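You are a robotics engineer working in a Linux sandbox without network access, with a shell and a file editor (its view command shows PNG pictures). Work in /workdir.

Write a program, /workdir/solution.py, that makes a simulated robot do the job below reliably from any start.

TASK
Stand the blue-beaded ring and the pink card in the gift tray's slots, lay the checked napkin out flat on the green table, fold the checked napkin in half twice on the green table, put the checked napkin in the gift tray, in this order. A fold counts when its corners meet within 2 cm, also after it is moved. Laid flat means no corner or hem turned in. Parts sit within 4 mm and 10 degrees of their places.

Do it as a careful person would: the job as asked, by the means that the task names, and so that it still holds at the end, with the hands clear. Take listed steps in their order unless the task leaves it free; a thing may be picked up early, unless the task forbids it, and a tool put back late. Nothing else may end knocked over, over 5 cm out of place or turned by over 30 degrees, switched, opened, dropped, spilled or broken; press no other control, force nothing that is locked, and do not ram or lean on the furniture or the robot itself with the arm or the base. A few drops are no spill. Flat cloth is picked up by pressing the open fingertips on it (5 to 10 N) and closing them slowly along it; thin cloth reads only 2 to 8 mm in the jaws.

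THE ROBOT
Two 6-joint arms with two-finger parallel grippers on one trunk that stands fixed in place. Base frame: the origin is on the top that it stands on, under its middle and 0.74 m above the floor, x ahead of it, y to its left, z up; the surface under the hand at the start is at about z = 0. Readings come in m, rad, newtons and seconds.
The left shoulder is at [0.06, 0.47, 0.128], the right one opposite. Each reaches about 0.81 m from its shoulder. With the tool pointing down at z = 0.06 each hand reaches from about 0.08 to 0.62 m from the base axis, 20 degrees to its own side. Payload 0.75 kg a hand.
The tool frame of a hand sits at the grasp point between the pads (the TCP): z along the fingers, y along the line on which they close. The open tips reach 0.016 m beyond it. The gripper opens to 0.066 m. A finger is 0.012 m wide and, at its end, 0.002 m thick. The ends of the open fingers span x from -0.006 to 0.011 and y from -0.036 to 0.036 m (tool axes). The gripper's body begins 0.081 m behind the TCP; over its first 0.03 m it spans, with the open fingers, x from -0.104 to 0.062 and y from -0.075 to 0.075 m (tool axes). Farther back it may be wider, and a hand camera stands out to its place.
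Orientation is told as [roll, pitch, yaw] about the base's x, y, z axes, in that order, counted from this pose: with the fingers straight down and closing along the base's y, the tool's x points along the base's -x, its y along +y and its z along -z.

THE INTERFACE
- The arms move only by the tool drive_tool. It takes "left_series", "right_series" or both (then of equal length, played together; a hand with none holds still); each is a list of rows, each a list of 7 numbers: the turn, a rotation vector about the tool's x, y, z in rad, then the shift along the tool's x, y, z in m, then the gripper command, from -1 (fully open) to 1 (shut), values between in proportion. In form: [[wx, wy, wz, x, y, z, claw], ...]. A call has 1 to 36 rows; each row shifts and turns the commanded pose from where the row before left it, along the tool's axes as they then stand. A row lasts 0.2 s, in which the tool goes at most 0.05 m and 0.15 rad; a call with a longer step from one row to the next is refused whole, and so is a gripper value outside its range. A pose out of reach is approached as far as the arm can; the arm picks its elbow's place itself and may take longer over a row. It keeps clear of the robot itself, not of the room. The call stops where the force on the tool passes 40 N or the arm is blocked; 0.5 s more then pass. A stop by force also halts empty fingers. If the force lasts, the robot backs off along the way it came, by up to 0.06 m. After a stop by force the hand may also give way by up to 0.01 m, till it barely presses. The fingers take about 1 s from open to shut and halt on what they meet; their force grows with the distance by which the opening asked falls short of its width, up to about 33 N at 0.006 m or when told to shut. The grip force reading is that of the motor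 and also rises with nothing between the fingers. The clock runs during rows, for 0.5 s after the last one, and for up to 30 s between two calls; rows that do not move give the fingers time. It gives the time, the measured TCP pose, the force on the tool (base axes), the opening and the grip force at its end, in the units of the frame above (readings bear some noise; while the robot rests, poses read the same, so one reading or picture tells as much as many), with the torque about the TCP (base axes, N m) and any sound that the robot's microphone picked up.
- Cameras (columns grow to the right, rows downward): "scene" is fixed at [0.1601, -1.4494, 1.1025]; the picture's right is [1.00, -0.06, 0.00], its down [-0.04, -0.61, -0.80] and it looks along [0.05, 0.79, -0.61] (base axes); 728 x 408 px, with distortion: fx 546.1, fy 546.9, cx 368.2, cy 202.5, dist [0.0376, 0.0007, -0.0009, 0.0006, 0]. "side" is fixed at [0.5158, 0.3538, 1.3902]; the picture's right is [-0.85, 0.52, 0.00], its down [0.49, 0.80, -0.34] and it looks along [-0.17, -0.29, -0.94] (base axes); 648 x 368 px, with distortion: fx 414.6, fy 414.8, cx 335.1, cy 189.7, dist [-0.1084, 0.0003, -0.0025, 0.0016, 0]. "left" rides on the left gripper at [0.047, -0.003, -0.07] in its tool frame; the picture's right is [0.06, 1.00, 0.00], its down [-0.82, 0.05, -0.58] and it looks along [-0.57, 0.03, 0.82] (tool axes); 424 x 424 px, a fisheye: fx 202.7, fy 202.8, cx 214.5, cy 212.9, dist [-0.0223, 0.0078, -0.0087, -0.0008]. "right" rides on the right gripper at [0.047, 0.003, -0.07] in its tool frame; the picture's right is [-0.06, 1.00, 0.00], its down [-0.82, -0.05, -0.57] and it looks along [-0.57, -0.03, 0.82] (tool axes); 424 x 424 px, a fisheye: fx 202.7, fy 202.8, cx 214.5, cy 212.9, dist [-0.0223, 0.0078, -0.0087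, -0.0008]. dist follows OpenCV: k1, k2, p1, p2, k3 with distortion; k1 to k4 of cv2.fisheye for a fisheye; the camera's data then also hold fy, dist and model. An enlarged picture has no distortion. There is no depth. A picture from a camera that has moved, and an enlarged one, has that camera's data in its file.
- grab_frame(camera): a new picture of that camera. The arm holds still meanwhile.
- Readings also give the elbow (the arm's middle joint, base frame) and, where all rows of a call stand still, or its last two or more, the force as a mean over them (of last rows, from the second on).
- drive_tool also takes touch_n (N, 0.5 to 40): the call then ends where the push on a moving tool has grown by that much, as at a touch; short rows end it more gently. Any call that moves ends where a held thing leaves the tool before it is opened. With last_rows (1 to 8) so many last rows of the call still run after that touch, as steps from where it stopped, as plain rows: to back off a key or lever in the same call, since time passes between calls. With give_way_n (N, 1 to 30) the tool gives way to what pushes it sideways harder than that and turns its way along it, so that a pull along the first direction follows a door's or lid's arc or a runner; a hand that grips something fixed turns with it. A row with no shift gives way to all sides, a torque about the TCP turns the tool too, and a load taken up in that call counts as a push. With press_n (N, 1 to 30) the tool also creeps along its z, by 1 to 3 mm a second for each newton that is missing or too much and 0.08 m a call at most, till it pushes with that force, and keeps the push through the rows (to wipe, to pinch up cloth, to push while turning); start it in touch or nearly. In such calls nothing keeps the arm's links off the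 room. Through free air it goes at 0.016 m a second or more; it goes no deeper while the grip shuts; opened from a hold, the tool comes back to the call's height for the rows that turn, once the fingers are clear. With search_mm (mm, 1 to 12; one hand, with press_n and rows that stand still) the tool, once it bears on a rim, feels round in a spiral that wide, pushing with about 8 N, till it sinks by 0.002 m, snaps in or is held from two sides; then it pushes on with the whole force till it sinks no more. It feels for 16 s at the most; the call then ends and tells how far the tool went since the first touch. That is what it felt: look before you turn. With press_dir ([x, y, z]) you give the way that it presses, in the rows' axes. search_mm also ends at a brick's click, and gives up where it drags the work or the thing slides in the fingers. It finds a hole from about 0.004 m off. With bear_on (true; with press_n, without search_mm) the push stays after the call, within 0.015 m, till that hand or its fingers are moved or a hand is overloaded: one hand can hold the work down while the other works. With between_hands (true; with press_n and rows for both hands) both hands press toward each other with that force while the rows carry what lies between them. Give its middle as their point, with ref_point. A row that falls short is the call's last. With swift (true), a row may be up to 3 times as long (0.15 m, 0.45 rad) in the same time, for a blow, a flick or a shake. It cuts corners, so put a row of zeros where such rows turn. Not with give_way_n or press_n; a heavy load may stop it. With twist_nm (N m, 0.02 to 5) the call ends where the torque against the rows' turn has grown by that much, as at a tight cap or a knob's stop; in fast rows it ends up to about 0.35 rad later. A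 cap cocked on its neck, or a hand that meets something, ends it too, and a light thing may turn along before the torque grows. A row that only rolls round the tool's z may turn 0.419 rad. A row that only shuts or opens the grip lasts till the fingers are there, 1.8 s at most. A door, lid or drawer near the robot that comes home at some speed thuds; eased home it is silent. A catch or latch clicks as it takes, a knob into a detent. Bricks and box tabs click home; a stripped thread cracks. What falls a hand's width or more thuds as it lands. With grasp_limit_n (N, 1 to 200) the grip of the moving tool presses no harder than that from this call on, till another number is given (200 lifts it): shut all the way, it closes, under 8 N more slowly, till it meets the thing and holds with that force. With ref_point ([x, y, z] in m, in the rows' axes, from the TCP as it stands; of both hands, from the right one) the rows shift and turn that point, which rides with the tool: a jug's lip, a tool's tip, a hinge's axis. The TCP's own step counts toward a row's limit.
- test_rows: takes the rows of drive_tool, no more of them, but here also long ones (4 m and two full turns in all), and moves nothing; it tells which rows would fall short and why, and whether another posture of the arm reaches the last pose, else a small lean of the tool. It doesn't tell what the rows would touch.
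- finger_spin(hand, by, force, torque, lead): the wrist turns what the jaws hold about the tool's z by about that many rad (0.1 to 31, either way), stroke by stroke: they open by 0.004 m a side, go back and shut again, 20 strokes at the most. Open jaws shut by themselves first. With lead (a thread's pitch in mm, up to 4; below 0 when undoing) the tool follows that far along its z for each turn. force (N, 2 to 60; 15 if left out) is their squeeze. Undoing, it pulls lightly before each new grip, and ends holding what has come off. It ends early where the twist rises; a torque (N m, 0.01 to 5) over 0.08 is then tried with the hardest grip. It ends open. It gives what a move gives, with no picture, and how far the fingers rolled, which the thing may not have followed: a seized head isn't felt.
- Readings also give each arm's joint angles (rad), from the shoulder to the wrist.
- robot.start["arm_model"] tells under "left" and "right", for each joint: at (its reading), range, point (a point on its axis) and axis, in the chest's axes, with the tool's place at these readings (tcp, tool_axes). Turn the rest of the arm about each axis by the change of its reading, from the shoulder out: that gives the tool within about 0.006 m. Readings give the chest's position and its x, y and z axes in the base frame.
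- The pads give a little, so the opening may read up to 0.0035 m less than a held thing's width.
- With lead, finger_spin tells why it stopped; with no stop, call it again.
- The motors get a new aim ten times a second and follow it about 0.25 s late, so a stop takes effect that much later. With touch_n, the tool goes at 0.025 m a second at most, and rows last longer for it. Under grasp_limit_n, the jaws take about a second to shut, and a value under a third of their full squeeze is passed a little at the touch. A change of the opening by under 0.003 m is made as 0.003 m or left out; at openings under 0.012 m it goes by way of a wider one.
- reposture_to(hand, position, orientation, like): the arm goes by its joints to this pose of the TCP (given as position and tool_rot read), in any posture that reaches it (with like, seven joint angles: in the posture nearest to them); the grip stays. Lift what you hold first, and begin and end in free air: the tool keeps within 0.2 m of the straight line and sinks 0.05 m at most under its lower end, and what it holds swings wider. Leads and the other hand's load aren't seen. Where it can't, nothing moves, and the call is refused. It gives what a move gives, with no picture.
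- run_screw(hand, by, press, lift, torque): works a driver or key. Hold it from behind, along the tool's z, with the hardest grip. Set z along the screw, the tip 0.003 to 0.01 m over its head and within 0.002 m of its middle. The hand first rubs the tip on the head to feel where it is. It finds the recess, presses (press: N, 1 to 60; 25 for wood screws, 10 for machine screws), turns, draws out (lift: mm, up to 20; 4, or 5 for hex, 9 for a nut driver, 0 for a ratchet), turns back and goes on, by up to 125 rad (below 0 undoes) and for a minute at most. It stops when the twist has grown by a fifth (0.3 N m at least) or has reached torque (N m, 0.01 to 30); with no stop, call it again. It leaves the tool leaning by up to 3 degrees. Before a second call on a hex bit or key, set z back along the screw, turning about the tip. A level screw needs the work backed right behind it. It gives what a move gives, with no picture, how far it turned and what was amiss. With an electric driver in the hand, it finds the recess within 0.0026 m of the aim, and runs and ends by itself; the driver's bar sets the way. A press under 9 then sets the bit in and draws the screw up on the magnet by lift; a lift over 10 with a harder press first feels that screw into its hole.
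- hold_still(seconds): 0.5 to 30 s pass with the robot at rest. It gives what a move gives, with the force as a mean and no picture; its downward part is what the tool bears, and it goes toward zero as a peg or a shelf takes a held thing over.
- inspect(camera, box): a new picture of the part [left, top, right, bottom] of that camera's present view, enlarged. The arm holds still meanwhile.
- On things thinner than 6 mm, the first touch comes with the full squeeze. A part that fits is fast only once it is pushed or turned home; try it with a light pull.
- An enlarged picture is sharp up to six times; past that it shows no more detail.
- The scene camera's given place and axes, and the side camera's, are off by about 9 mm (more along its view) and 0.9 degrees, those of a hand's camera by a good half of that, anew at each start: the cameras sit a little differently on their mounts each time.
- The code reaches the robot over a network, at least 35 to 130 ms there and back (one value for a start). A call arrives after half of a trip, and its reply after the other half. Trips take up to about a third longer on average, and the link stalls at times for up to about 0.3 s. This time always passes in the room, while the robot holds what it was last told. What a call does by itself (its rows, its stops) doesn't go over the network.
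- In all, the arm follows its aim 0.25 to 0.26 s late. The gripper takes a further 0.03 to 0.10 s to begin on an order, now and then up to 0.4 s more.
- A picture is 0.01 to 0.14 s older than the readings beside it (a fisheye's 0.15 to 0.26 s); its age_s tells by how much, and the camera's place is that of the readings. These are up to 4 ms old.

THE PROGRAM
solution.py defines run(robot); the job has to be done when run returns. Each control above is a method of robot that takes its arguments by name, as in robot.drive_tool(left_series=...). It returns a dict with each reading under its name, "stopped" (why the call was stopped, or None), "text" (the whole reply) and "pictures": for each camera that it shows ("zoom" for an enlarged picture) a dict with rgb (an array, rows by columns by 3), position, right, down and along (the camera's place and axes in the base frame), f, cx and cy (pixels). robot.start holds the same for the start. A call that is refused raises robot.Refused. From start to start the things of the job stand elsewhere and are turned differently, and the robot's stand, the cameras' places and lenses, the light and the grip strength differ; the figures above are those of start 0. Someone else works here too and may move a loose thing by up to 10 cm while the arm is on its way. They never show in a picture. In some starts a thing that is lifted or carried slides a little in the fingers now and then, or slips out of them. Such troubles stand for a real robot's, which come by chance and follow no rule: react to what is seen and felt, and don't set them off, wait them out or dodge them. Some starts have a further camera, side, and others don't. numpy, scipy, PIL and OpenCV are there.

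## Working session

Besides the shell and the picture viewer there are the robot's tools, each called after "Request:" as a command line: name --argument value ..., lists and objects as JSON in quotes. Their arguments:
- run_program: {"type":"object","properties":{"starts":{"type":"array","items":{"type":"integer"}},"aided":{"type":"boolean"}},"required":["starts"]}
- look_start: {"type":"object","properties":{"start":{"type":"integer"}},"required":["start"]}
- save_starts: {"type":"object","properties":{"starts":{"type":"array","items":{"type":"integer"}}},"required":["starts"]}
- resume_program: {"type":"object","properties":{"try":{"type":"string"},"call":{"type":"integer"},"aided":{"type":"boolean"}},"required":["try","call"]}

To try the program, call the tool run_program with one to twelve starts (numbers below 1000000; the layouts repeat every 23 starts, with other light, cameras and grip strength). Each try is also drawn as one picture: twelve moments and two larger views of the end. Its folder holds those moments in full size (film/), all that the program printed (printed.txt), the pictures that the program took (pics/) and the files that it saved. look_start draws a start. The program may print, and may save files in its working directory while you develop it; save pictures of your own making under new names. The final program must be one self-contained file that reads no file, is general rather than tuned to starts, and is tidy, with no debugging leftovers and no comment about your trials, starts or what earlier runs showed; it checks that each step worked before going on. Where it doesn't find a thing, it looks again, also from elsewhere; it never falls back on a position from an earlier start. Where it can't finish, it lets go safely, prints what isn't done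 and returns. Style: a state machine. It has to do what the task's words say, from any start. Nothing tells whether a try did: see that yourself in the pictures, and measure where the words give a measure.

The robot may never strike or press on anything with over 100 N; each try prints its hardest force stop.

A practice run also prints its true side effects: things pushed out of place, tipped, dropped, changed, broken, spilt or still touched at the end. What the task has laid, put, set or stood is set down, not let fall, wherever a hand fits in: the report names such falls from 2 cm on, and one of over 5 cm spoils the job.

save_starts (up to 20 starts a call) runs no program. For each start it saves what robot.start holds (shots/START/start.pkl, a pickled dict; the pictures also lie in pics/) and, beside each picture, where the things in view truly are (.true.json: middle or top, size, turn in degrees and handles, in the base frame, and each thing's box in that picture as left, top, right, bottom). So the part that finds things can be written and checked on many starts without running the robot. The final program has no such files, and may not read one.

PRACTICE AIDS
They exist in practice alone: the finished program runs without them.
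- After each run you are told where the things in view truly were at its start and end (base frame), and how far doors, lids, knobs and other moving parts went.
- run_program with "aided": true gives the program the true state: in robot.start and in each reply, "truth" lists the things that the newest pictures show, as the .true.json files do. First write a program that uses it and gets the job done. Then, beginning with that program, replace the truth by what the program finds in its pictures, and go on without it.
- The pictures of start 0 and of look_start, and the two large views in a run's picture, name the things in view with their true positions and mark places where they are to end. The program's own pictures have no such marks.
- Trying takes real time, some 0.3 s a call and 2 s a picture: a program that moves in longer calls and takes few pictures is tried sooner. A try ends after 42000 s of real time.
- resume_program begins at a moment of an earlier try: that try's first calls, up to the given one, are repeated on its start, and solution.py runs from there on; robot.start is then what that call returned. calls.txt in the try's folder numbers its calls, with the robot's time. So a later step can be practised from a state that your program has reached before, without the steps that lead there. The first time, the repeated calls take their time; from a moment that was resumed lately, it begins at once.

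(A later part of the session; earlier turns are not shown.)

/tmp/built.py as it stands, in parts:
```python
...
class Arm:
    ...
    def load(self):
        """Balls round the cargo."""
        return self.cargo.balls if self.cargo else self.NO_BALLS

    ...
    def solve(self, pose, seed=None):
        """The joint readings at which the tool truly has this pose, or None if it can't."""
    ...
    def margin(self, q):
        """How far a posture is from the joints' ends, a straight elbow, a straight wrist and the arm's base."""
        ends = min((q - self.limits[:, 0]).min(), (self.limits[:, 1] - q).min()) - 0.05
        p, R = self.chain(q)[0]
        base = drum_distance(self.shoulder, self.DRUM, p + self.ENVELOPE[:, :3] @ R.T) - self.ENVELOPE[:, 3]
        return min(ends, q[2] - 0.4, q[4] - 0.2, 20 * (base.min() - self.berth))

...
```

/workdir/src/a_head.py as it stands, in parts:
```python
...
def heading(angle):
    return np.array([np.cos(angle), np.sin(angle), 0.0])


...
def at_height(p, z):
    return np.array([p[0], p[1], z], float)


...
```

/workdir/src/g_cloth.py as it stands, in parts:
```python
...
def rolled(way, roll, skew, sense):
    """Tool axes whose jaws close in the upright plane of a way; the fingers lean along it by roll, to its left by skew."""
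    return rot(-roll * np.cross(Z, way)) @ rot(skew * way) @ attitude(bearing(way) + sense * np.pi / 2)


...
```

View /workdir/pics/m.png

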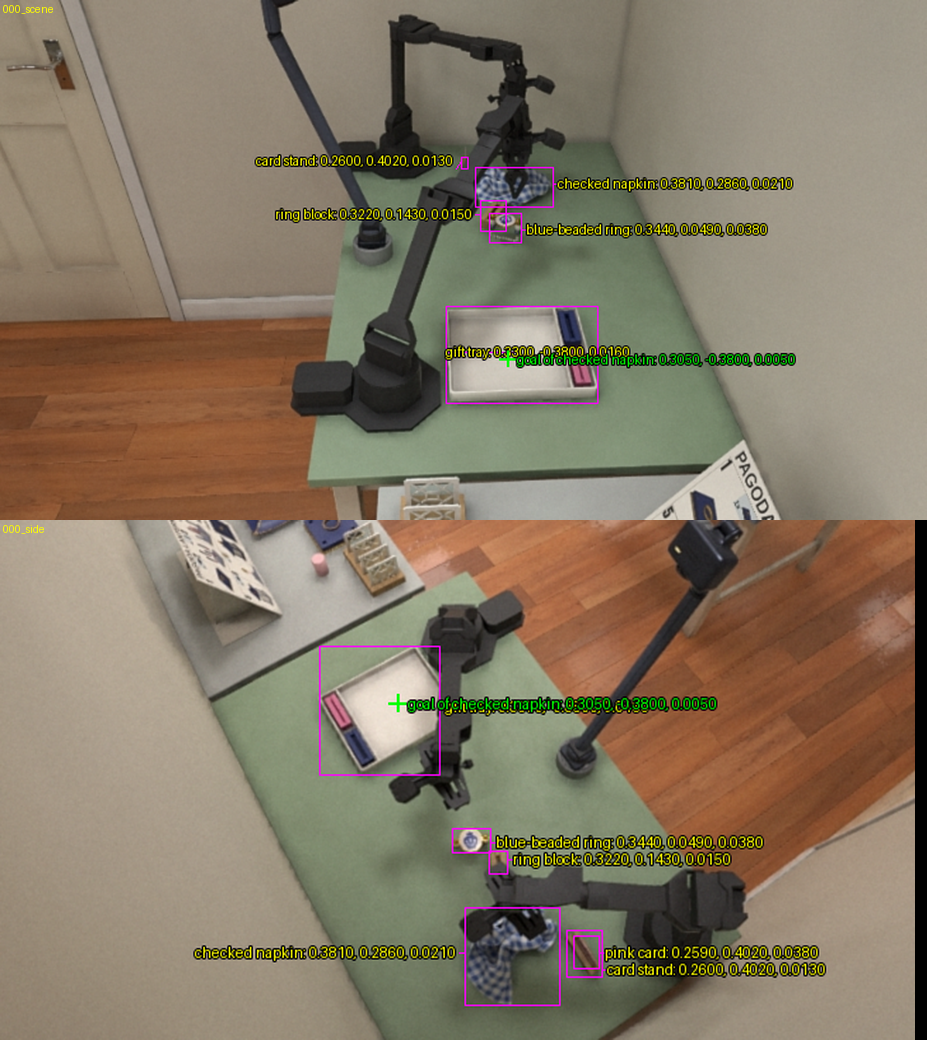

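```bash
cd /workdir; cat dev/lays.py; python dev/lays.py 090 | cut -c1-200 | head -130
```

```text
"""per-lay table of what became of each corner"""
import sys,re,glob,numpy as np
from numpy.linalg import norm
def vec(s): return np.array(list(map(int,s.split())))
def idx(l): return {int(i):vec(v) for i,v in re.findall(r'(\d):\[([-\d ]+)\]',l)}
def offs(C):
    """how far each corner is inside its place, judged from the best three"""
    P=np.array([C[i][:2] for i in range(4)],float); best=None
    for s in(1,-1):
        S=np.array([[-1,-1],[1,-1],[1,1],[-1,1]])*170.*[1,s]; w=np.ones(4)
        for it in range(30):
            a,b=(w@S)/w.sum(),(w@P)/w.sum(); H=((S-a).T*w)@(P-b); t=np.arctan2(H[0,1]-H[1,0],H[0,0]+H[1,1]); R=np.array([[np.cos(t),np.sin(t)],[-np.sin(t),np.cos(t)]])
            r=norm((S-a)@R+b-P,axis=1); w=1/(r+3)**2
        if best is None or r.sum()<best.sum(): best=r
    return best
def lays(f):
    out=[]; cur={}; C=None
    L=open(f).read().split('\n')
    for k,l in enumerate(L):
        if ' NAP ' in l:
            C=idx(L[k+1]) if L[k+1].startswith('      ') else None
            if cur.get('laid'): cur['after']=C; cur['nap']=l; out.append(cur)
            cur={'before':C,'n':l.split()[0],'open0':float(re.search(r'open (\S+)',l)[1])}
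        elif m:=re.match(r' \d+ hem ([\d.]+)(L?) \[([-\d ]+)\] \[([-\d ]+)\]',l): cur.update(L=m[2],grips=[vec(m[3]),vec(m[4])])
        elif 'FLIP' in l: cur['flip']=1
        elif m:=re.match(r' \d+ span (\S+) -> (\S+)',l): cur['span']=float(m[1])*1e3,float(m[2])*1e3
        elif l.startswith('     hang'): cur['hang']=idx(l)
        elif ' laid ' in l and 'grips' in cur: cur['laid']=idx(l)
        elif 'cloth opened' in l and 'grips' in cur: cur['neat']=1
    return out
if __name__=='__main__':
  for run in sys.argv[1:]:
    for f in sorted(glob.glob(f'/workdir/runs/{run}_start*/out.txt')):
        print('##',f.split('/')[-2])
        for c in lays(f):
            if not c['after']: continue
            o1=offs(c['after']); o0=offs(c['before']) if c['before'] else [-1]*4; H=c['hang']; top=sorted(range(4),key=lambda i:-H[i][2])[:2]
            s=''
            for i in range(4):
                z0=c['before'][i][2] if c['before'] else -1
                if i in top:
                    a=min(norm(c['before'][i][:2]-g) for g in c['grips']) if c['before'] else -1
                    s+=' |P%s %3.0f z%-2d d%2.0f h%+3.0f l%+3.0f >%3.0f z%-2d'%('L' if H[i][1]>0 else 'R',o0[i],z0,a,abs(H[i][1])-c['span'][1]/2,abs(c['laid'][i][1])-c['span'][1]/2,o1[i],c['after'][i][2])
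                else: s+=' |t  %3.0f z%-2d               >%3.0f z%-2d'%(o0[i],z0,o1[i],c['after'][i][2])
            print(c['n'],'%3.0f%%'%(100*c['open0']),c['L'] or '-','F' if c.get('flip') else 'N' if c.get('neat') else '-','far' if c['laid'][top[0]][0]>350 else 'nea',s)
## 090_start70
219  57% L - far  |PR  -1 z-1 d-1 h +2 l -4 > 59 z5  |PL  -1 z-1 d-1 h -0 l+10 > 53 z1  |t   -1 z-1               >  1 z1  |t   -1 z-1               >  1 z11
239  84% L N nea  |t   59 z5                >  1 z1  |t   53 z1                >  6 z1  |PL   1 z1  d32 h-13 l+10 >  4 z1  |PR   1 z11 d32 h +8 l+18 >  4 z1 
372  38% L - nea  |PL  -1 z-1 d-1 h +3 l-20 > 89 z2  |PR  -1 z-1 d-1 h-17 l-15 > 75 z1  |t   -1 z-1               >  1 z1  |t   -1 z-1               >  1 z1 
391  89% L N far  |t   89 z2                >  2 z1  |t   75 z1                > 26 z1  |PR   1 z1  d36 h +6 l +8 >  2 z1  |PL   1 z1  d30 h +8 l+10 >  1 z3 
414  99% L N nea  |PR   2 z1  d28 h -3 l -5 >  0 z1  |t   26 z1                > 23 z1  |t    2 z1                >  2 z1  |PL   1 z3  d37 h +8 l+10 >  4 z4 
455  95% L F nea  |t    1 z1                >  2 z12 |PR  20 z1  d26 h +0 l +0 >100 z16 |PL   6 z1  d33 h +2 l -0 > 85 z2  |t   23 z1                >  3 z1 
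474  83% L - far  |t    2 z12               >  8 z11 |t  100 z16               >  2 z12 |PL  85 z2  d12 h -1 l -5 >  4 z18 |PR   3 z1  d36 h-14 l-11 > 65 z1 
499  96% L N nea  |PR   8 z11 d28 h+11 l+16 >  0 z4  |PL   2 z12 d25 h +6 l+11 >  1 z12 |t    4 z18               >  2 z15 |t   65 z1                >  4 z1 
## 090_start71
199  56% L N far  |t   -1 z-1               >  1 z7  |PR  -1 z-1 d-1 h-12 l-18 > 35 z1  |PL  -1 z-1 d-1 h -0 l -4 >  2 z1  |t   -1 z-1               > 44 z29
227  94% L N nea  |PR   1 z7  d31 h-14 l +6 >  0 z4  |t   35 z1                >  6 z1  |t    2 z1                >  3 z1  |PL  44 z29 d28 h+16 l+34 > 51 z10
252  94% L N far  |t    0 z4                >  0 z3  |PR   6 z1  d29 h-20 l-22 > 64 z1  |PL   3 z1  d32 h -4 l -6 >  0 z1  |t   51 z10               > 12 z18
277  95% L N nea  |PL   0 z3  d32 h -1 l -6 > 63 z1  |PR  64 z1  d27 h-19 l-17 > 31 z1  |t    0 z1                >  1 z1  |t   12 z18               >  3 z18
300  94% - - far  |t   63 z1                >  2 z1  |t   31 z1                >  5 z1  |PR   1 z1  d33 h +7 l +7 > 36 z1  |PL   3 z18 d24 h+11 l+11 > 25 z3 
319  88% L N nea  |t    2 z1                >  7 z1  |PL   5 z1  d34 h-10 l-12 > 68 z3  |PR  36 z1  d17 h -0 l+22 >  0 z1  |t   25 z3                >  2 z11
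344  96% L N nea  |t    7 z1                >  4 z1  |t   68 z3                >  0 z1  |PL   0 z1  d37 h -8 l -8 > 64 z1  |PR   2 z11 d26 h +6 l+10 >  1 z8 
366  95% L N far  |PR   4 z1  d46 h +1 l+22 >  1 z1  |PL   0 z1  d32 h +7 l +7 >  1 z1  |t   64 z1                > 28 z1  |t    1 z8                >  1 z10
392  98% L N nea  |PR   1 z1  d29 h -7 l -2 >  5 z1  |t    1 z1                >  1 z1  |t   28 z1                >  6 z1  |PL   1 z10 d30 h -2 l+19 >  1 z9 
416  98% L F nea  |t    5 z1                >  1 z2  |PR   1 z1  d30 h-13 l -6 >102 z1  |PL   6 z1  d33 h-12 l+11 >102 z2  |t    1 z9                >  1 z1 
435  82% L N far  |PR   1 z2  d28 h -2 l +4 >  2 z1  |t  102 z1                >  0 z7  |t  102 z2                >  5 z2  |PL   1 z1  d34 h +4 l +8 >  5 z1 
515  48% L N nea  |PL  -1 z-1 d-1 h-10 l -8 > 32 z1  |t   -1 z-1               > 11 z10 |t   -1 z-1               >  2 z8  |PR  -1 z-1 d-1 h +4 l +5 >  1 z1 
## 090_start72
183  65% L N far  |t   -1 z-1               > 46 z8  |t   -1 z-1               >  1 z1  |PR  -1 z-1 d-1 h -2 l +0 >  4 z1  |PL  -1 z-1 d-1 h+10 l+21 > 16 z1 
208  89% L N nea  |t   46 z8                >  1 z10 |PL   1 z1  d41 h-12 l-20 > 66 z2  |PR   4 z1  d25 h +6 l+12 >  2 z1  |t   16 z1                >  1 z5 
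232  97% L N far  |PL   1 z10 d28 h -4 l+10 >  1 z4  |t   66 z2                >  4 z1  |t    2 z1                >  1 z1  |PR   1 z5  d30 h-10 l -2 > 18 z1 
256  98% L N nea  |t    1 z4                >  1 z4  |PL   4 z1  d34 h -8 l+14 >  5 z1  |PR   1 z1  d34 h +0 l+14 >  2 z1  |t   18 z1                > 21 z1 
279 100% L F far  |PL   1 z4  d25 h +6 l +7 > 84 z13 |PR   5 z1  d39 h -7 l +0 >103 z7  |t    2 z1                >  1 z1  |t   21 z1                >  2 z11
298  88% - - nea  |t   84 z13               >  2 z1  |t  103 z7                >  3 z3  |PR   1 z1  d40 h +2 l +0 > 35 z1  |PL   2 z11 d32 h+12 l +8 > 16 z12
316  93% L N far  |PL   2 z1  d31 h -3 l+11 >  4 z1  |PR   3 z3  d30 h +1 l+10 >  0 z6  |t   35 z1                >  4 z1  |t   16 z12               >  9 z12
341 100% L N nea  |t    4 z1                >  6 z1  |PR   0 z6  d26 h +4 l+12 >  1 z5  |PL   4 z1  d42 h-17 l -8 > 32 z1  |t    9 z12               >  9 z12
365  98% L N far  |PR   6 z1  d30 h-12 l +7 >  3 z1  |t    1 z5                >  4 z8  |t   32 z1                >  1 z1  |PL   9 z12 d26 h +4 l +6 >  2 z10
## 090_start73
195  50% L - nea  |PR  -1 z-1 d-1 h-11 l -2 >  0 z1  |t   -1 z-1               >  0 z1  |t   -1 z-1               > 62 z1  |PL  -1 z-1 d-1 h-30 l-28 >171 z1 
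214  83% L - far  |t    0 z1                >  2 z1  |PR   0 z1  d30 h-12 l-21 > 73 z1  |PL  62 z1  d15 h -6 l -4 > 38 z1  |t  171 z1                >  1 z1 
236  91% L N nea  |PR   2 z1  d36 h -4 l+10 >  1 z1  |t   73 z1                >  6 z1  |t   38 z1                >  1 z1  |PL   1 z1  d38 h -6 l+12 >  3 z1 
392  74% L - far  |PR  -1 z-1 d-1 h +4 l+16 >  4 z3  |PL  -1 z-1 d-1 h-26 l-14 > 95 z1  |t   -1 z-1               > 10 z1  |t   -1 z-1               >  5 z1 
412  92% L N nea  |t    4 z3                >  3 z3  |t   95 z1                >  5 z1  |PL  10 z1  d34 h -0 l+14 >  1 z1  |PR   5 z1  d31 h +2 l+14 >  1 z1 
456  96% L N far  |PR  11 z1  d30 h -0 l +8 >  1 z1  |PL   1 z1  d37 h +0 l-12 > 70 z1  |t    1 z1                >100 z1  |t   19 z1                > 14 z1 
480  86% L N far  |t    1 z1                >  0 z3  |PR  70 z1  d 5 h+14 l+13 > 33 z4  |PL 100 z1  d20 h -1 l -7 > 77 z1  |t   14 z1                > 31 z1 
505  85% L N nea  |PL   0 z3  d38 h-11 l +8 >  0 z4  |PR  33 z4  d24 h -5 l +1 > 65 z2  |t   77 z1                > 94 z1  |t   31 z1                > 22 z1 
## 090_start74
258  77% L N far  |PR  -1 z-1 d-1 h +2 l +6 >  1 z1  |PL  -1 z-1 d-1 h+16 l+18 >  1 z1  |t   -1 z-1               > 58 z4  |t   -1 z-1               > 18 z6 
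283  92% L N far  |PR   1 z1  d28 h -6 l -8 >  5 z1  |PL   1 z1  d35 h-10 l -0 > 26 z1  |t   58 z4                >  6 z1  |t   18 z6                >  5 z7 
306  99% L N nea  |t    5 z1                >  1 z1  |t   26 z1                > 24 z1  |PL   6 z1  d33 h -6 l+12 >  3 z1  |PR   5 z7  d32 h +9 l+14 >  1 z10
332 100% L F far  |PR   1 z1  d31 h -0 l +6 >102 z1  |t   24 z1                >  3 z12 |t    3 z1                >  2 z3  |PL   1 z10 d28 h+12 l+14 >115 z9 
351  83% L N nea  |t  102 z1                >  4 z1  |PR   3 z12 d32 h +6 l+12 >  4 z10 |PL   2 z3  d31 h +8 l +6 >  3 z4  |t  115 z9                > 12 z1 
## 090_start75
203  73% L N nea  |t   -1 z-1               >  2 z3  |PL  -1 z-1 d-1 h-20 l +2 > 57 z1  |PR  -1 z-1 d-1 h +8 l +8 >  1 z1  |t   -1 z-1               >  4 z1 
225  95% L N far  |PL   2 z3  d30 h -7 l+11 >  2 z1  |t   57 z1                > 18 z11 |t    1 z1                >  1 z2  |PR   4 z1  d34 h-15 l -7 > 18 z1 
251  99% L N nea  |t    2 z1                >  1 z1  |PL  18 z11 d37 h-22 l +8 > 16 z1  |PR   1 z2  d30 h +2 l+12 >  2 z1  |t   18 z1                >  3 z1 
273  98% L F nea  |PL   1 z1  d29 h -6 l -6 >106 z10 |t   16 z1                >  1 z7  |t    2 z1                >  1 z1  |PR   3 z1  d34 h -2 l+12 > 97 z16
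291  88% L N far  |t  106 z10               >  6 z1  |PL   1 z7  d40 h-10 l -1 > 35 z1  |PR   1 z1  d32 h-11 l +8 >  1 z1  |t   97 z16               >  0 z5 
316  99% L N nea  |PL   6 z1  d29 h -6 l -4 >  1 z1  |t   35 z1                > 43 z1  |t    1 z1                >  3 z1  |PR   0 z5  d35 h-10 l+10 >  1 z7 
339 100% L F far  |t    1 z1                >  1 z4  |t   43 z1                >  8 z14 |PR   3 z1  d35 h +2 l +8 >105 z3  |PL   1 z7  d30 h-10 l +2 >101 z1 
357  82% L N nea  |PL   1 z4  d27 h -0 l+12 >  4 z2  |PR   8 z14 d25 h +6 l+10 >  8 z12 |t  105 z3                >  3 z1  |t  101 z1                >  2 z1 
## 090_start76
205  71% L - far  |t   -1 z-1               >  4 z4  |t   -1 z-1               >  1 z1  |PR  -1 z-1 d-1 h -6 l +6 > 42 z1  |PL  -1 z-1 d-1 h-20 l-46 >119 z1 
224  82% L N nea  |PL   4 z4  d32 h -4 l+12 >  2 z1  |PR   1 z1  d31 h-14 l-14 > 58 z1  |t   42 z1                >  2 z1  |t  119 z1                >  0 z1 
248  94% L N far  |t    2 z1                > 25 z1  |t   58 z1                >  1 z1  |PR   2 z1  d39 h+10 l+12 >  5 z1  |PL   0 z1  d31 h -6 l+12 >  1 z1 
274  93% L N nea  |t   25 z1                >  5 z1  |PL   1 z1  d35 h+10 l -2 > 26 z1  |PR   5 z1  d34 h +4 l+14 >  2 z1  |t    1 z1                >  0 z1 
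295  99% L N far  |PL   5 z1  d30 h +0 l+12 >  1 z1  |t   26 z1                >  0 z1  |t    2 z1                >  7 z1  |PR   0 z1  d34 h-12 l-19 > 63 z1 
318  95% L N nea  |t    1 z1                >  1 z1  |PL   0 z1  d39 h +9 l -4 > 23 z1  |PR   7 z1  d32 h -1 l +9 >  4 z1  |t   63 z1                >  2 z1 
341  99% L F nea  |PL   1 z1  d32 h +2 l +3 > 71 z6  |t   23 z1                >  8 z13 |t    4 z1                >  1 z1  |PR   2 z1  d41 h-11 l-18 >109 z1 
359  84% L N far  |PL  71 z6  d 8 h +6 l -0 >  3 z2  |PR   8 z13 d26 h+14 l+16 > 15 z9  |t    1 z1                >  1 z1  |t  109 z1                >  2 z6 
388  99% L N nea  |PL   3 z2  d32 h +6 l+14 >  0 z1  |t   15 z9                >  7 z11 |t    1 z1                >  1 z1  |PR   2 z6  d32 h -6 l -1 > 51 z1 
409  97% L N far  |t    0 z1                >  1 z1  |PL   7 z11 d28 h+12 l+12 >  1 z13 |PR   1 z1  d32 h -6 l +8 >  2 z1  |t   51 z1                > 16 z13
434  99% L N nea  |PR   1 z1  d31 h -6 l -8 > 45 z1  |PL   1 z13 d29 h+30 l+28 > 18 z9  |t    2 z1                >  1 z1  |t   16 z13               >  3 z12
456  98% L F far  |t   45 z1                >  2 z5  |PR  18 z9  d30 h +6 l+11 >107 z8  |PL   1 z1  d32 h +3 l +1 >114 z3  |t    3 z12               >  2 z1 
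475  83% L N nea  |PR   2 z5  d30 h +4 l+12 >  6 z1  |t  107 z8                >  1 z1  |t  114 z3                >  2 z1  |PL   2 z1  d31 h-18 l -6 > 21 z1 
497 100% L N far  |t    6 z1                >  1 z1  |PR   1 z1  d31 h -6 l -4 > 22 z1  |PL   2 z1  d32 h -4 l+14 >  1 z2  |t   21 z1                > 23 z1 
## 090_start77
329  53% L N far  |t   -1 z-1               > 29 z1  |t   -1 z-1               >  1 z1  |PL  -1 z-1 d-1 h -4 l -8 > 32 z1  |PR  -1 z-1 d-1 h+11 l+18 >  2 z4 
355  91% L N nea  |PR  29 z1  d38 h +2 l+16 >  2 z1  |PL   1 z1  d35 h +2 l+12 >  5 z2  |t   32 z1                >  1 z1  |t    2 z4                > 47 z1 
398  89% L N far  |PR   1 z1  d38 h+18 l+14 >  0 z1  |t    6 z1                >  0 z5  |t    9 z1                > 47 z1  |PL  61 z2  d21 h +8 l-12 > 54 z1 
423  84% L N nea  |PR   0 z1  d31 h+10 l+16 >  1 z3  |PL   0 z5  d37 h -2 l -6 > 24 z1  |t   47 z1                >  1 z1  |t   54 z1                > 47 z1 
446  92% L N far  |t    1 z3                >  2 z2  |t   24 z1                >  5 z1  |PL   1 z1  d27 h -0 l +4 >  1 z1  |PR  47 z1  d45 h-18 l +8 > 65 z1 
477  92% L N nea  |PL   2 z2  d41 h-18 l +6 >  6 z6  |t    5 z1                >  1 z1  |t    1 z1                > 24 z1  |PR  65 z1  d21 h-12 l-20 > 81 z1 
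503  88% - - far  |t    6 z6                >  1 z5  |PL   1 z1  d29 h +6 l +6 > 20 z1  |PR  24 z1  d28 h+26 l+24 > 22 z8  |t   81 z1                > 25 z17
## 090_start78
174  56% - - far  |t   -1 z-1               > 47 z9  |PR  -1 z-1 d-1 h +5 l +3 >  1 z1  |PL  -1 z-1 d-1 h+10 l +8 >  1 z1  |t   -1 z-1               > 70 z1 
192  87% L N nea  |PR  47 z9  d35 h -4 l+18 >  4 z1  |t    1 z1                >  2 z1  |t    1 z1                >  1 z1  |PL  70 z1  d31 h +4 l+10 >  3 z1 
339  36% L N nea  |PR  -1 z-1 d-1 h +5 l +3 > 36 z1  |PL  -1 z-1 d-1 h+13 l+11 >  1 z1  |t   -1 z-1               > 13 z23 |t   -1 z-1               > 75 z1 
363  90% L N nea  |t   36 z1                >  6 z1  |PR   1 z1  d35 h +4 l+26 > 10 z5  |PL  13 z23 d21 h +8 l -1 >  1 z7  |t   75 z1                >  7 z1 
385  97% L N far  |PR   6 z1  d34 h +4 l +4 >  0 z1  |t   10 z5                >  6 z5  |t    1 z7                >  3 z12 |PL   7 z1  d32 h +2 l -2 > 20 z1 
410  98% L F far  |PR   0 z1  d33 h +8 l+12 > 85 z2  |PL   6 z5  d34 h +4 l+10 >116 z4  |t    3 z12               >  1 z1  |t   20 z1                > 10 z11
447  77% - - far  |PR  -1 z-1 d-1 h +7 l +8 > 97 z13 |PL  -1 z-1 d-1 h -3 l -7 > 80 z1  |t   -1 z-1               >  0 z1  |t   -1 z-1               > 20 z10
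490  80% L N nea  |t   -1 z-1               >  1 z1  |t   -1 z-1               >  5 z1  |PL  -1 z-1 d-1 h-14 l+10 >  5 z1  |PR  -1 z-1 d-1 h +6 l+16 > 12 z12
## 090_start79
190  55% - - far  |PR  -1 z-1 d-1 h +6 l +4 > 34 z1  |t   -1 z-1               >  0 z6  |t   -1 z-1               > 13 z1  |PL  -1 z-1 d-1 h+34 l+20 >100 z1 
208  86% L N nea  |t   34 z1                >  4 z1  |PR   0 z6  d35 h -8 l+14 >  2 z4  |PL  13 z1  d34 h-12 l-14 > 55 z1  |t  100 z1                > 31 z1 
232  96% L N nea  |PR   4 z1  d32 h +4 l+12 >  0 z1  |PL   2 z4  d39 h -4 l +6 > 49 z1  |t   55 z1                >  0 z4  |t   31 z1                > 30 z1 
253  99% L N far  |t    0 z1                >  2 z1  |t   49 z1                > 13 z12 |PL   0 z4  d29 h +0 l +6 >  4 z2  |PR  30 z1  d25 h-14 l -6 > 44 z4 
281 100% L N nea  |t    2 z1                >  1 z1  |PR  13 z12 d33 h+18 l +8 >  9 z9  |PL   4 z2  d34 h +3 l +9 >  2 z3  |t   44 z4                > 26 z1 
304  98% L F far  |PR   1 z1  d30 h +6 l +9 >105 z2  |PL   9 z9  d36 h+10 l+13 >100 z11 |t    2 z3                >  0 z1  |t   26 z1                > 23 z15
323  83% L N nea  |t  105 z2                >  4 z4  |t  100 z11               > 28 z1  |PL   0 z1  d32 h -5 l -4 >  1 z1  |PR  23 z15 d26 h +7 l+19 > 10 z17
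345  98% L N nea  |PR   4 z4  d29 h+16 l+10 >  1 z7  |t   28 z1                >  1 z1  |t    1 z1                > 18 z1  |PL  10 z17 d40 h+13 l+18 > 27 z19
368  91% L N far  |t    1 z7                >  3 z7  |PR   1 z1  d34 h-13 l -5 > 21 z1  |PL  18 z1  d31 h -3 l+10 >  3 z1  |t   27 z19               > 15 z16
394  98% L F far  |PR   3 z7  d37 h +2 l +6 > 89 z24 |t   21 z1                > 10 z13 |t    3 z1                >  1 z2  |PL  15 z16 d33 h -6 l +2 > 96 z12
413  85% L N nea  |t   89 z24               >  5 z1  |PR  10 z13 d36 h+14 l+18 > 11 z13 |PL   1 z2  d32 h +0 l+14 >  2 z4  |t   96 z12               > 10 z1 
436  99% L N far  |PR   5 z1  d36 h -8 l+16 >  4 z1  |t   11 z13               > 12 z13 |t    2 z4                >  1 z6  |PL  10 z1  d32 h +4 l+10 >  0 z1 
461  98% L N nea  |t    4 z1                >  3 z1  |t   12 z13               >  9 z13 |PR   1 z6  d34 h+14 l+14 >  3 z4  |PL   0 z1  d31 h -2 l +6 >  1 z1 
482 100% L F far  |PL   3 z1  d29 h +2 l +4 >104 z2  |t    9 z13               > 13 z1  |t    3 z4                >  1 z1  |PR   1 z1  d34 h +4 l+14 > 98 z1 
501  82% L N nea  |t  104 z2                >  6 z2  |PL  13 z1  d25 h +7 l +3 > 24 z1  |PR   1 z1  d38 h +7 l +0 >  1 z1  |t   98 z1                >  6 z5 
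## 090_start80
194  70% L N far  |PL  -1 z-1 d-1 h -8 l+14 >  8 z3  |t   -1 z-1               > 68 z1  |t   -1 z-1               >  1 z2  |PR  -1 z-1 d-1 h +2 l +6 >  0 z12
222  90% L N nea  |t    8 z3                >  1 z4  |t   68 z1                > 59 z1  |PL   1 z2  d30 h-13 l+15 >  0 z5  |PR   0 z12 d30 h -2 l +5 >  5 z4 
241  96% L N nea  |PR   1 z4  d34 h +8 l+10 >  1 z1  |t   59 z1                > 59 z1  |t    0 z5                >  1 z5  |PL   5 z4  d39 h +6 l+20 > 60 z3 
262  88% L - far  |t    1 z1                > 69 z1  |PR  59 z1  d20 h-12 l +7 > 93 z7  |PL   1 z5  d35 h +1 l +0 >  0 z1  |t   60 z3                > 15 z22
306  78% L N far  |PR  -1 z-1 d-1 h +4 l+14 > 45 z1  |PL  -1 z-1 d-1 h+12 l+14 > 44 z10 |t   -1 z-1               >  1 z1  |t   -1 z-1               >  6 z18
333  89% L N nea  |t   45 z1                >  2 z1  |t   44 z10               > 18 z19 |PL   1 z1  d31 h -1 l+15 >  2 z1  |PR   6 z18 d29 h +5 l+11 >  1 z8 
357  97% L N far  |PR   2 z1  d35 h -4 l -6 >  1 z1  |PL  18 z19 d27 h+11 l+15 >  8 z15 |t    2 z1                >  1 z1  |t    1 z8                >  2 z8 
455  48% L N far  |PR  -1 z-1 d-1 h-10 l +4 >  1 z1  |PL  -1 z-1 d-1 h+18 l+16 > 10 z19 |t   -1 z-1               >  6 z1  |t   -1 z-1               >  4 z5 
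479  98% L F far  |t    1 z1                >  2 z3  |PL  10 z19 d39 h+27 l+21 > 92 z16 |PR   6 z1  d25 h -4 l -7 > 99 z2  |t    4 z5                >  1 z1 
499  84% L N nea  |PL   2 z3  d32 h+14 l+14 >  6 z9  |t   92 z16               >  4 z1  |t   99 z2                >  5 z6  |PR   1 z1  d28 h -8 l+14 >  1 z1 
522  98% L N far  |t    6 z9                >  2 z9  |PL   4 z1  d37 h +0 l +6 >  2 z1  |PR   5 z6  d33 h+12 l+10 >  6 z3  |t    1 z1                >  3 z1 
## 090_start81
280  57% - - nea  |t   -1 z-1               > 45 z1  |PR  -1 z-1 d-1 h +4 l +2 >  0 z1  |PL  -1 z-1 d-1 h +0 l +0 > 16 z1  |t   -1 z-1               > 55 z1 
299  86% L N far  |PR  45 z1  d35 h -5 l+10 >  2 z1  |t    0 z1                >  7 z1  |t   16 z1                > 14 z1  |PL  55 z1  d39 h -8 l +2 >  1 z1 
328  97% L N nea  |t    2 z1                >  0 z1  |t    7 z1                >  1 z1  |PR  14 z1  d28 h -3 l-14 >  7 z1  |PL   1 z1  d37 h -1 l +9 > 27 z1 
350  95% L N far  |PL   0 z1  d32 h -6 l +2 >  2 z1  |PR   1 z1  d36 h -0 l+12 >  3 z1  |t    7 z1                >  3 z1  |t   27 z1                > 17 z3 
376  96% L N nea  |t    2 z1                >  1 z1  |PR   3 z1  d35 h +0 l+13 >  1 z1  |PL   3 z1  d33 h -9 l -5 > 38 z1  |t   17 z3                > 32 z1 
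399  95% L N nea  |PR   1 z1  d34 h +8 l+14 >  1 z1  |PL   1 z1  d36 h-14 l +0 > 68 z1  |t   38 z1                >  5 z1  |t   32 z1                > 21 z1 
422  92% L N nea  |PL   1 z1  d32 h -6 l -2 > 32 z1  |t   68 z1                > 16 z10 |t    5 z1                >  1 z1  |PR  21 z1  d27 h +0 l+22 > 14 z1 
445  93% L N nea  |t   32 z1                > 18 z6  |t   16 z10               >  2 z11 |PR   1 z1  d35 h -0 l+14 >  0 z1  |PL  14 z1  d28 h-12 l -6 > 52 z1 
472  92% L N nea  |t   18 z6                >  1 z5  |PR   2 z11 d28 h+16 l+18 >  7 z12 |PL   0 z1  d33 h +0 l -0 > 38 z1  |t   52 z1                > 10 z1 
```

```bash
cd /workdir; cat src/d_calib.py | sed -n 1,166p; grep -h calibrated runs/090_start*/out.txt | cut -c1-150; python - <<'E'
import json,glob
for s in range(0,23):
    for f in glob.glob(f'/workdir/shots/{s}/pics/*scene*.true.json'):
        d=json.load(open(f)); d=d if isinstance(d,list) else d['things']
        print(s,[ {k:v for k,v in t.items() if k not in('box','name')} for t in d if 'table' in t['name']][:1], [t['centre'] for t in d if t['name']=='gift tray'])
E
```

```text
from c_picture import *

# ---------------------------------------------------------------------------- calibration

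TRAY_SIZE = np.array([0.300, 0.250])        # its first side runs from the napkin's bed to the slots
TRAY_RIM = 0.0285                           # height of the rounded rim's outline


def finger_outline(width):
    """Edges of both fingers as their own camera sees them, in the tool frame."""
    edges = [([0.0085, 0.0026, 0.0163], [0.0170, 0.0198, -0.025], [0, 1, 1], 8, 0.1),
             ([0.0085, 0.0001, 0.0163], [-0.0011, 0.0001, 0.0163], [0, -1, 1], 4, 0.25),
             ([-0.0011, 0.0001, 0.0163], [-0.0180, 0.0047, -0.030], [-1, -1, 0], 10, 0.1)]
    return joined(straight_outline((a - TIP + Y * width / 2) * mirror, (b - TIP + Y * width / 2) * mirror,
                                   mirror * outward, count, trim)
                  for mirror in (np.array([1, 1, 1]), np.array([1, -1, 1]))
                  for a, b, outward, count, trim in edges)


def fit_camera_to_fingers(pictures):
    """Shift an arm's camera till the fingers lie where its pictures show them; returns their edges."""
    first, arm = pictures[0], pictures[0].arm
    backlit = np.minimum(np.percentile([p.light for p in pictures], 80, axis=0), 0.7)
    outline = finger_outline(first.width)
    blurred = ndimage.gaussian_filter(backlit, 2.0)
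    view = first.view_from_tool(np.zeros_like(arm.errors))
    steps = np.arange(-0.018, 0.0181, 0.0015)
    shifts = np.array(list(itertools.product(steps, repeat=3)))[:, None]
    contrast = sum(sign * sample(blurred, view.project(outline.points + sign * 0.0012 * outline.outward - shifts))
                   for sign in (1, -1))
    arm.errors[11:14] = shifts[np.argmax(contrast.sum(1)), 0]
    for reach in (5, 2):
        edges = find_edges(first.view_from_tool(), outline, backlit, reach)

        def misses(mount):
            view = first.view_from_tool(np.r_[arm.errors[:11], mount])
            return np.r_[edge_misses(view, outline.points, edges) / 0.2, mount / Arm.SPREAD[11:]]

        arm.errors[11:] = least_squares(misses, arm.errors[11:], loss="soft_l1", x_scale=0.005).x
    return first, outline.points, edges


def table_outline(table):
    """The table's four edges; table holds its yaw and how far each edge lies along its normal."""
    normals = [heading(table[0] + k * np.pi / 2) for k in range(4)]
    corners = [normals[k] * table[1 + k] + normals[k - 1] * table[1 + (k - 1) % 4] for k in range(4)]
    return joined(straight_outline(corners[k], corners[(k + 1) % 4], normals[k], 40, 0.02) for k in range(4))


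def tray_outline(tray):
    """The tray's rim; tray holds its x, y and yaw. Outward is away from the table's green."""
    corners = rectangle(tray, tray[2], TRAY_SIZE + 0.0008, TRAY_RIM)
    return joined(straight_outline(corners[k], corners[(k + 1) % 4], heading(tray[2] + (k + 1) * np.pi / 2), 16)
                  for k in range(4))


def green_edges(picture, outline, reach):
    """Edges where the table's green ends, and which of them are clearly seen."""
    view = picture.view()
    edges = find_edges(view, outline, picture.red, reach)
    near = edges.pixels[:, None] + edges.normals[:, None] * np.arange(-4, 5)[:, None]
    clear = (edges.step > 0.05) & (sample(picture.light, near).min(1) > 0.42) & picture.shows(edges.pixels)
    clear &= (np.abs(sample(picture.red, near[:, 0])) < 0.04) & (np.abs(sample(picture.blue, near[:, 0])) < 0.05)
    return edges, clear


def tray_edges(picture, tray, reach):
    outline = tray_outline(tray)
    edges, clear = green_edges(picture, outline, reach)
    return edges, clear & (((picture.view().p - outline.points) * outline.outward).sum(1) > 0.01)


def is_table(picture):
    return (np.abs(picture.red) < 0.05) & (np.abs(picture.blue) < 0.06) & (picture.light > 0.3)


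def is_navy(picture):
    return (picture.blue > 0.6) & (picture.light < 0.7) & (picture.light > 0.15)


def is_pink(picture):
    return (picture.red > 0.65) & (picture.blue > 0.3) & (picture.light > 0.2)


def guess_table(pictures):
    """Rough edges of the table, from how far its green reaches in the pictures."""
    seen = [p.view().on_level(pixels_of(ndimage.binary_erosion(is_table(p), iterations=2))[::5], 0)
            for p in pictures]
    table = [0.0]
    for k in range(4):
        normal = heading(k * np.pi / 2)
        reaches = []
        for picture, points in zip(pictures, seen):
            camera = picture.view().p
            points = points[norm(points - camera) < 3 * camera[2]]
            if len(points) > 100:
                reaches.append(np.percentile(points @ normal, 99.7))
        table.append(np.sort(reaches)[-2:].mean())
    return np.array(table)


def guess_tray(pictures):
    """Rough x, y and yaw of the tray, from the picture that shows its two slotted blocks best."""
    best, tray = 0, None
    for picture in pictures:
        view = picture.view()
        found = [[view.on_level(pixels_of(blob), 0.03) for blob in blobs(mask, 60)[:4]]
                 for mask in (is_navy(picture), is_pink(picture))]
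        for navy, pink in itertools.product(*found):
            areas = [cv2.contourArea(cv2.convexHull(block[:, :2].astype(np.float32))) for block in (navy, pink)]
            a, b = navy.mean(0), pink.mean(0)
            score = min(len(navy), len(pink)) / (0.1 + abs(norm(a - b) - 0.115) / 0.01)
            if 0.08 < norm(a - b) < 0.15 and min(areas) > 0.002 and max(areas) < 0.007 and score > best:
                yaw = bearing(a - b) - np.pi / 2
                best, tray = score, np.r_[((a + b) / 2 - 0.122 * heading(yaw))[:2], yaw]
    return tray


def fit_tray(pictures, tray):
    """Fit the tray's x, y and yaw to its rim; also returns the share of the rim's outer side that agrees."""
    for reach in (14, 7, 3):
        seen = [(picture.view(), *tray_edges(picture, tray, reach)) for picture in pictures]

        def misses(x):
            return np.concatenate([edge_misses(view, tray_outline(x).points, edges)[clear] for view, edges, clear in seen])

        tray = least_squares(lambda x: np.r_[tempered(misses(x), reach / 4), (x - tray) / 0.05], tray).x
    outline = tray_outline(tray)
    facing = sum((((view.p - outline.points) * outline.outward).sum(1) > 0.01).sum() for view, _, _ in seen)
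    return tray, (np.abs(misses(tray)) < 1.5).sum() / max(facing, 16)


def calibrate(arms, pictures, tray):
    """Fit the arms' errors, the table's edges and the tray's place to the pictures.

    Returns the table, the tray and the typical miss in pixels."""
    fingers = [fit_camera_to_fingers([p for p in pictures if p.arm is arm]) for arm in arms]
    size = len(Arm.SPREAD)
    x = np.r_[np.concatenate([arm.errors for arm in arms]), guess_table(pictures), tray]
    prior = np.r_[np.zeros(2 * size), x[2 * size:]]
    spread = np.r_[Arm.SPREAD, Arm.SPREAD, [0.1] * 8]

    def split(x):
        return {arms[0]: x[:size], arms[1]: x[size:2 * size]}, x[2 * size:-3], x[-3:]

    def misses(x):
        errors, table, tray = split(x)
        points = np.r_[table_outline(table).points, tray_outline(tray).points]
        parts = [edge_misses(p.view(errors[p.arm]), points[clear], edges) / 0.5 for p, clear, edges in seen]
        parts += [edge_misses(p.view_from_tool(errors[p.arm]), tips, edges) / 0.15 for p, tips, edges in fingers]
        return np.r_[tempered(np.concatenate(parts), tolerance), (x - prior) / spread]

    for reach, tolerance in ((24, 8), (14, 4), (7, 2), (3, 1), (2, 1)):
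        errors, table, tray = split(x)
        seen = []
        for picture in pictures:
            found, clear = zip(green_edges(picture, table_outline(table), reach), tray_edges(picture, tray, reach))
            clear = np.concatenate(clear)
            seen.append((picture, clear, Edges(*(np.concatenate(part)[clear] for part in zip(*found)))))
        fit = least_squares(misses, x, x_scale=spread, max_nfev=6)
        x = fit.x
        errors, table, tray = split(x)
        for arm in arms:
            arm.errors = errors[arm].copy()
    count = sum(clear.sum() for _, clear, _ in seen)
    return table, tray, 0.5 * np.median(np.abs(fit.fun[:count]))
  calibrated [0.0015 0.7409 0.6286 0.0852 0.6216] [ 0.3297 -0.3307  0.0015] 0.2129252500656952
  calibrated [-0.0031  0.7439  0.6318  0.0834  0.6251] [ 0.3317 -0.3353 -0.0018] 0.19149801316943474
  calibrated [-0.0004  0.7497  0.6307  0.076   0.6216] [ 0.3388 -0.3322  0.0031] 0.2194019571355455
  calibrated [-0.0023  0.7482  0.58    0.0789  0.6743] [ 0.3355 -0.3832  0.0003] 0.2170977168254682
  calibrated [-0.0169  0.7425  0.6337  0.083   0.6194] [ 0.3271 -0.3331 -0.0121] 0.18751582868713584
  calibrated [-0.0007  0.7412  0.6316  0.0847  0.62  ] [ 0.3304 -0.3307  0.0005] 0.2239471077206029
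  calibrated [-0.0034  0.7432  0.6294  0.0831  0.6208] [ 0.3313 -0.3309 -0.0031] 0.2135441507671284
  calibrated [0.0059 0.7454 0.6292 0.0802 0.6198] [ 0.3363 -0.3262  0.0066] 0.22185354489891107
  calibrated [0.0042 0.7432 0.6272 0.0806 0.62  ] [ 0.3338 -0.3275  0.0053] 0.227689469651852
  calibrated [0.0054 0.745  0.6269 0.0797 0.6213] [ 0.3367 -0.3285  0.0072] 0.19387244172986481
  calibrated [-0.0046  0.7361  0.6288  0.0903  0.6202] [ 0.3244 -0.3311 -0.0026] 0.2324534883356375
  calibrated [-0.0015  0.7404  0.6315  0.0865  0.6199] [ 0.3303 -0.3289 -0.0002] 0.24685663973168778Traceback (most recent call last):
  File "<stdin>", line 5, in <module>
KeyError: 'centre'
```

```bash
cd /workdir; cat dev/fake.py | head -80; cat /tmp/t_dry2.py; cat > /tmp/t_edge.py <<'E'
import sys; sys.path[:0]=['/workdir/dev','/workdir/src']
from job import *
n,st,T,job,s=pickle.load(open('/workdir/runs/090_start72/c421.pkl','rb')); b=job.body; R=b.right
print(R.limits.round(2)); print({k:(np.round(v.centre,3),v.size,v.top) for k,v in b.room.boxes.items()})
th=0.22; w=heading(th); n=heading(th-np.pi/2)
o=0.057+0.12
for name,s,z,rs in(('clasp',-0.125,0.0,(0.8,1.0,1.2,1.4,1.57)),('apex',0.03,0.15,(0,)),('end',0.175,0.014,(-0.5,-0.65,-0.8,-0.95))):
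    p=at_height(o*n+s*w,z); print(name,p.round(3))
    for r in rs:
        out=[]
        for sense in(1,-1):
            for skew in(-0.3,0,0.3,0.5,0.7,0.9):
                q=R.solve(Pose(p,rolled(w,r,skew,sense)))
                out.append('   -    ' if q is None else '%4.2f/%4.1f'%(R.margin(q),q[5]))
            out.append('|')
        print('  r',r,*out)
E
python /tmp/t_edge.py
```

```text
"""a kinematic stand-in for the robot: checks that plans run"""
import sys,pickle,json,glob
sys.path[:0]=['/workdir/src','/workdir/dev']
from e_body import *
class Fake:
    class Refused(Exception): pass
    def __init__(s,k):
        s.start=pickle.load(open(f'/workdir/shots/{k}/start.pkl','rb')); s.t=0
        T={}
        for f in glob.glob(f'/workdir/shots/{k}/**/*.true.json',recursive=True):
            j=json.load(open(f)); j=j if isinstance(j,list) else j.get('things',j)
            for t in j: T[t['name']+('_top' if 'top' in t else '')]=t
        s.start['truth']=list(T.values())
        s.arms={n:Arm(s.start,n) for n in('left','right')}; s.q={n:a.q for n,a in s.arms.items()}; s.cmd={n:a.reading for n,a in s.arms.items()}; s.w={n:OPEN for n in s.arms}
        s.body=None
    def reply(s,**k):
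        r=dict(stopped=None,text='',t=s.t,pictures={},**k)
        for n,a in s.arms.items():
            q=s.q[n]
            if s.body: q=getattr(s.body,n).goal
            p,R=a.chain(q)[0]
            r[n+'_position']=list(p-R@TIP); r[n+'_tool_rot']=list(Rotation.from_matrix(R@DOWN).as_euler('xyz')); r[n+'_joint angles']=list(np.insert(q,2,0)); r[n+'_grip_width']=max(s.w[n],0.003); r[n+'_force']=[0,0,0]
        return r
    def drive_tool(s,**k):
        for n,a in s.arms.items():
            for r in k.get(n+'_series',[]):
                r=np.array(r); assert norm(r[:3])<=0.15 and norm(r[3:6])<=0.05 and abs(r[6])<=1,r
                s.w[n]=(1-r[6])/2*OPEN
        s.t+=0.6+0.2*max(len(v) for n,v in k.items() if n.endswith('series'))
        return s.reply()
    def reposture_to(s,**k): return s.reply()
    def hold_still(s,seconds): s.t+=seconds; return s.reply()
    def grab_frame(s,camera):
        r=s.reply(); r['pictures'][camera]=s.start['pictures'][camera]; return r
    def inspect(s,camera,box):
        r=s.reply(); r['pictures']['zoom']=s.start['pictures'][camera]; return r
import sys; sys.path[:0]=['/workdir','/workdir/dev','/workdir/src']
from job import *
from fake import Fake
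import g_cloth
def load(s,n):
    b,pics,C=load_view(f'/workdir/runs/032_start{s}/v/{n:03d}_top.pkl'); tv=TopView(pics,b.room)
    r=Fake(s%23); r.body=b; b.robot=r
    for a in b.arms: a.cargo=None
    return b,tv,r
for s,n in((23,201),(23,248),(37,268),(44,321),(34,225)):
  for flip in (False,True):
    b,tv,r=load(s,n); t=time.time()
    for h in tv.hems()[:10]:
        lay=plan_spread(b,h,tv.middle,flip)
        if lay: break
    spread(b,lay,h); print(s,n,'ear',has_ear(tv.quad()),'spread',flip,h.lengthwise,h.inward.round(1),lay.neat,lay.ahead,round(r.t),'cpu',round(time.time()-t,1))
  b,tv,r=load(s,n); q=tv.quad()
  if folds_of(q)==0:
        t=time.time(); fold_first(b,q.corners); print('  fold',round(r.t),round(time.time()-t,1))
[[-3.05  3.05]
 [-1.82  1.22]
 [ 0.03  3.11]
 [-3.05  3.05]
 [-1.83  2.2 ]
 [-3.05  3.05]]
{'mast': (array([-0.02, -0.  , -0.  ]), (0.09, 0.045), 1.0), "mast's foot": (array([0., 0., 0.]), (0.1, 0.1), 0.1), 'bed': (array([ 0.314, -0.332,  0.   ]), (0.24, 0.24), 0.005), 'slots': (array([ 0.461, -0.332,  0.   ]), (0.055, 0.25), 0.031), 'near rim': (array([ 0.191, -0.333,  0.   ]), (0.005, 0.25), 0.031), 'left rim': (array([ 0.338, -0.21 ,  0.   ]), (0.3, 0.005), 0.031), 'right rim': (array([ 0.339, -0.455,  0.   ]), (0.3, 0.005), 0.031), 'block': (array([0.216, 0.278, 0.   ]), (0.099, 0.037), np.float64(0.03)), 'ring': (array([ 0.461, -0.272,  0.   ]), (0.088, 0.058), np.float64(0.08677743973425073)), 'card': (array([ 0.462, -0.392,  0.   ]), (0.078, 0.01), 0.073), 'stand': (array([0.217, 0.438, 0.   ]), (0.099, 0.031), np.float64(0.026436570393349023))}
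clasp [-0.083 -0.2    0.   ]
  r 0.8 0.56/ 0.9 0.55/ 1.0 0.45/ 1.3 0.38/ 1.5 0.32/ 1.7 0.27/ 2.0 | 0.56/-2.2 0.54/-2.1 0.44/-1.9 0.37/-1.6 0.31/-1.4 0.27/-1.1 |
  r 1.0 0.42/ 1.0 0.50/ 1.1 0.39/ 1.3 0.33/ 1.5 0.27/ 1.7 0.23/ 1.9 | 0.43/-2.1 0.49/-2.0 0.38/-1.8 0.32/-1.7 0.27/-1.5 0.23/-1.2 |
  r 1.2 0.29/ 1.1 0.46/ 1.2 0.36/ 1.3 0.30/ 1.4 0.24/ 1.6 0.20/ 1.8 | 0.29/-2.0 0.45/-2.0 0.35/-1.8 0.29/-1.7 0.23/-1.5 0.20/-1.3 |
  r 1.4 0.15/ 1.2 0.32/ 1.2 0.34/ 1.3 0.28/ 1.4 0.22/ 1.5 0.19/ 1.7 | 0.16/-2.0 0.32/-1.9 0.33/-1.8 0.27/-1.7 0.22/-1.6 0.18/-1.4 |
  r 1.57 0.03/ 1.2 0.19/ 1.2 0.32/ 1.3 0.27/ 1.4 0.22/ 1.5 0.18/ 1.6 | 0.04/-1.9 0.20/-1.9 0.32/-1.8 0.26/-1.7 0.21/-1.6 0.18/-1.5 |
apex [ 0.068 -0.166  0.15 ]
  r 0 0.48/-0.2 0.77/-0.2 0.87/-0.3 0.67/-0.4 0.48/-0.7 0.35/-1.2 | 0.03/ 3.0 0.08/ 2.9 0.18/ 2.8 0.32/ 2.7 0.47/ 2.4 0.35/ 1.9 |
end [ 0.209 -0.135  0.014]
  r -0.5 0.49/-0.8 0.70/-0.9 0.80/-1.1 0.84/-1.3 0.85/-1.6 0.80/-1.9 | 0.50/ 2.3 0.72/ 2.2 0.81/ 2.0 0.85/ 1.8 0.85/ 1.5 0.78/ 1.3 |
  r -0.65 0.37/-0.9 0.60/-1.0 0.71/-1.1 0.76/-1.3 0.78/-1.5 0.77/-1.7 | 0.38/ 2.3 0.60/ 2.2 0.72/ 2.0 0.76/ 1.8 0.78/ 1.6 0.76/ 1.4 |
  r -0.8 0.25/-0.9 0.46/-1.0 0.62/-1.1 0.67/-1.3 0.70/-1.4 0.70/-1.6 | 0.25/ 2.2 0.47/ 2.1 0.63/ 2.0 0.68/ 1.9 0.70/ 1.7 0.70/ 1.5 |
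  r -0.95 0.12/-1.0 0.33/-1.0 0.52/-1.1 0.58/-1.2 0.62/-1.4 0.63/-1.5 | 0.13/ 2.2 0.34/ 2.1 0.53/ 2.0 0.59/ 1.9 0.62/ 1.8 0.63/ 1.6 |
```

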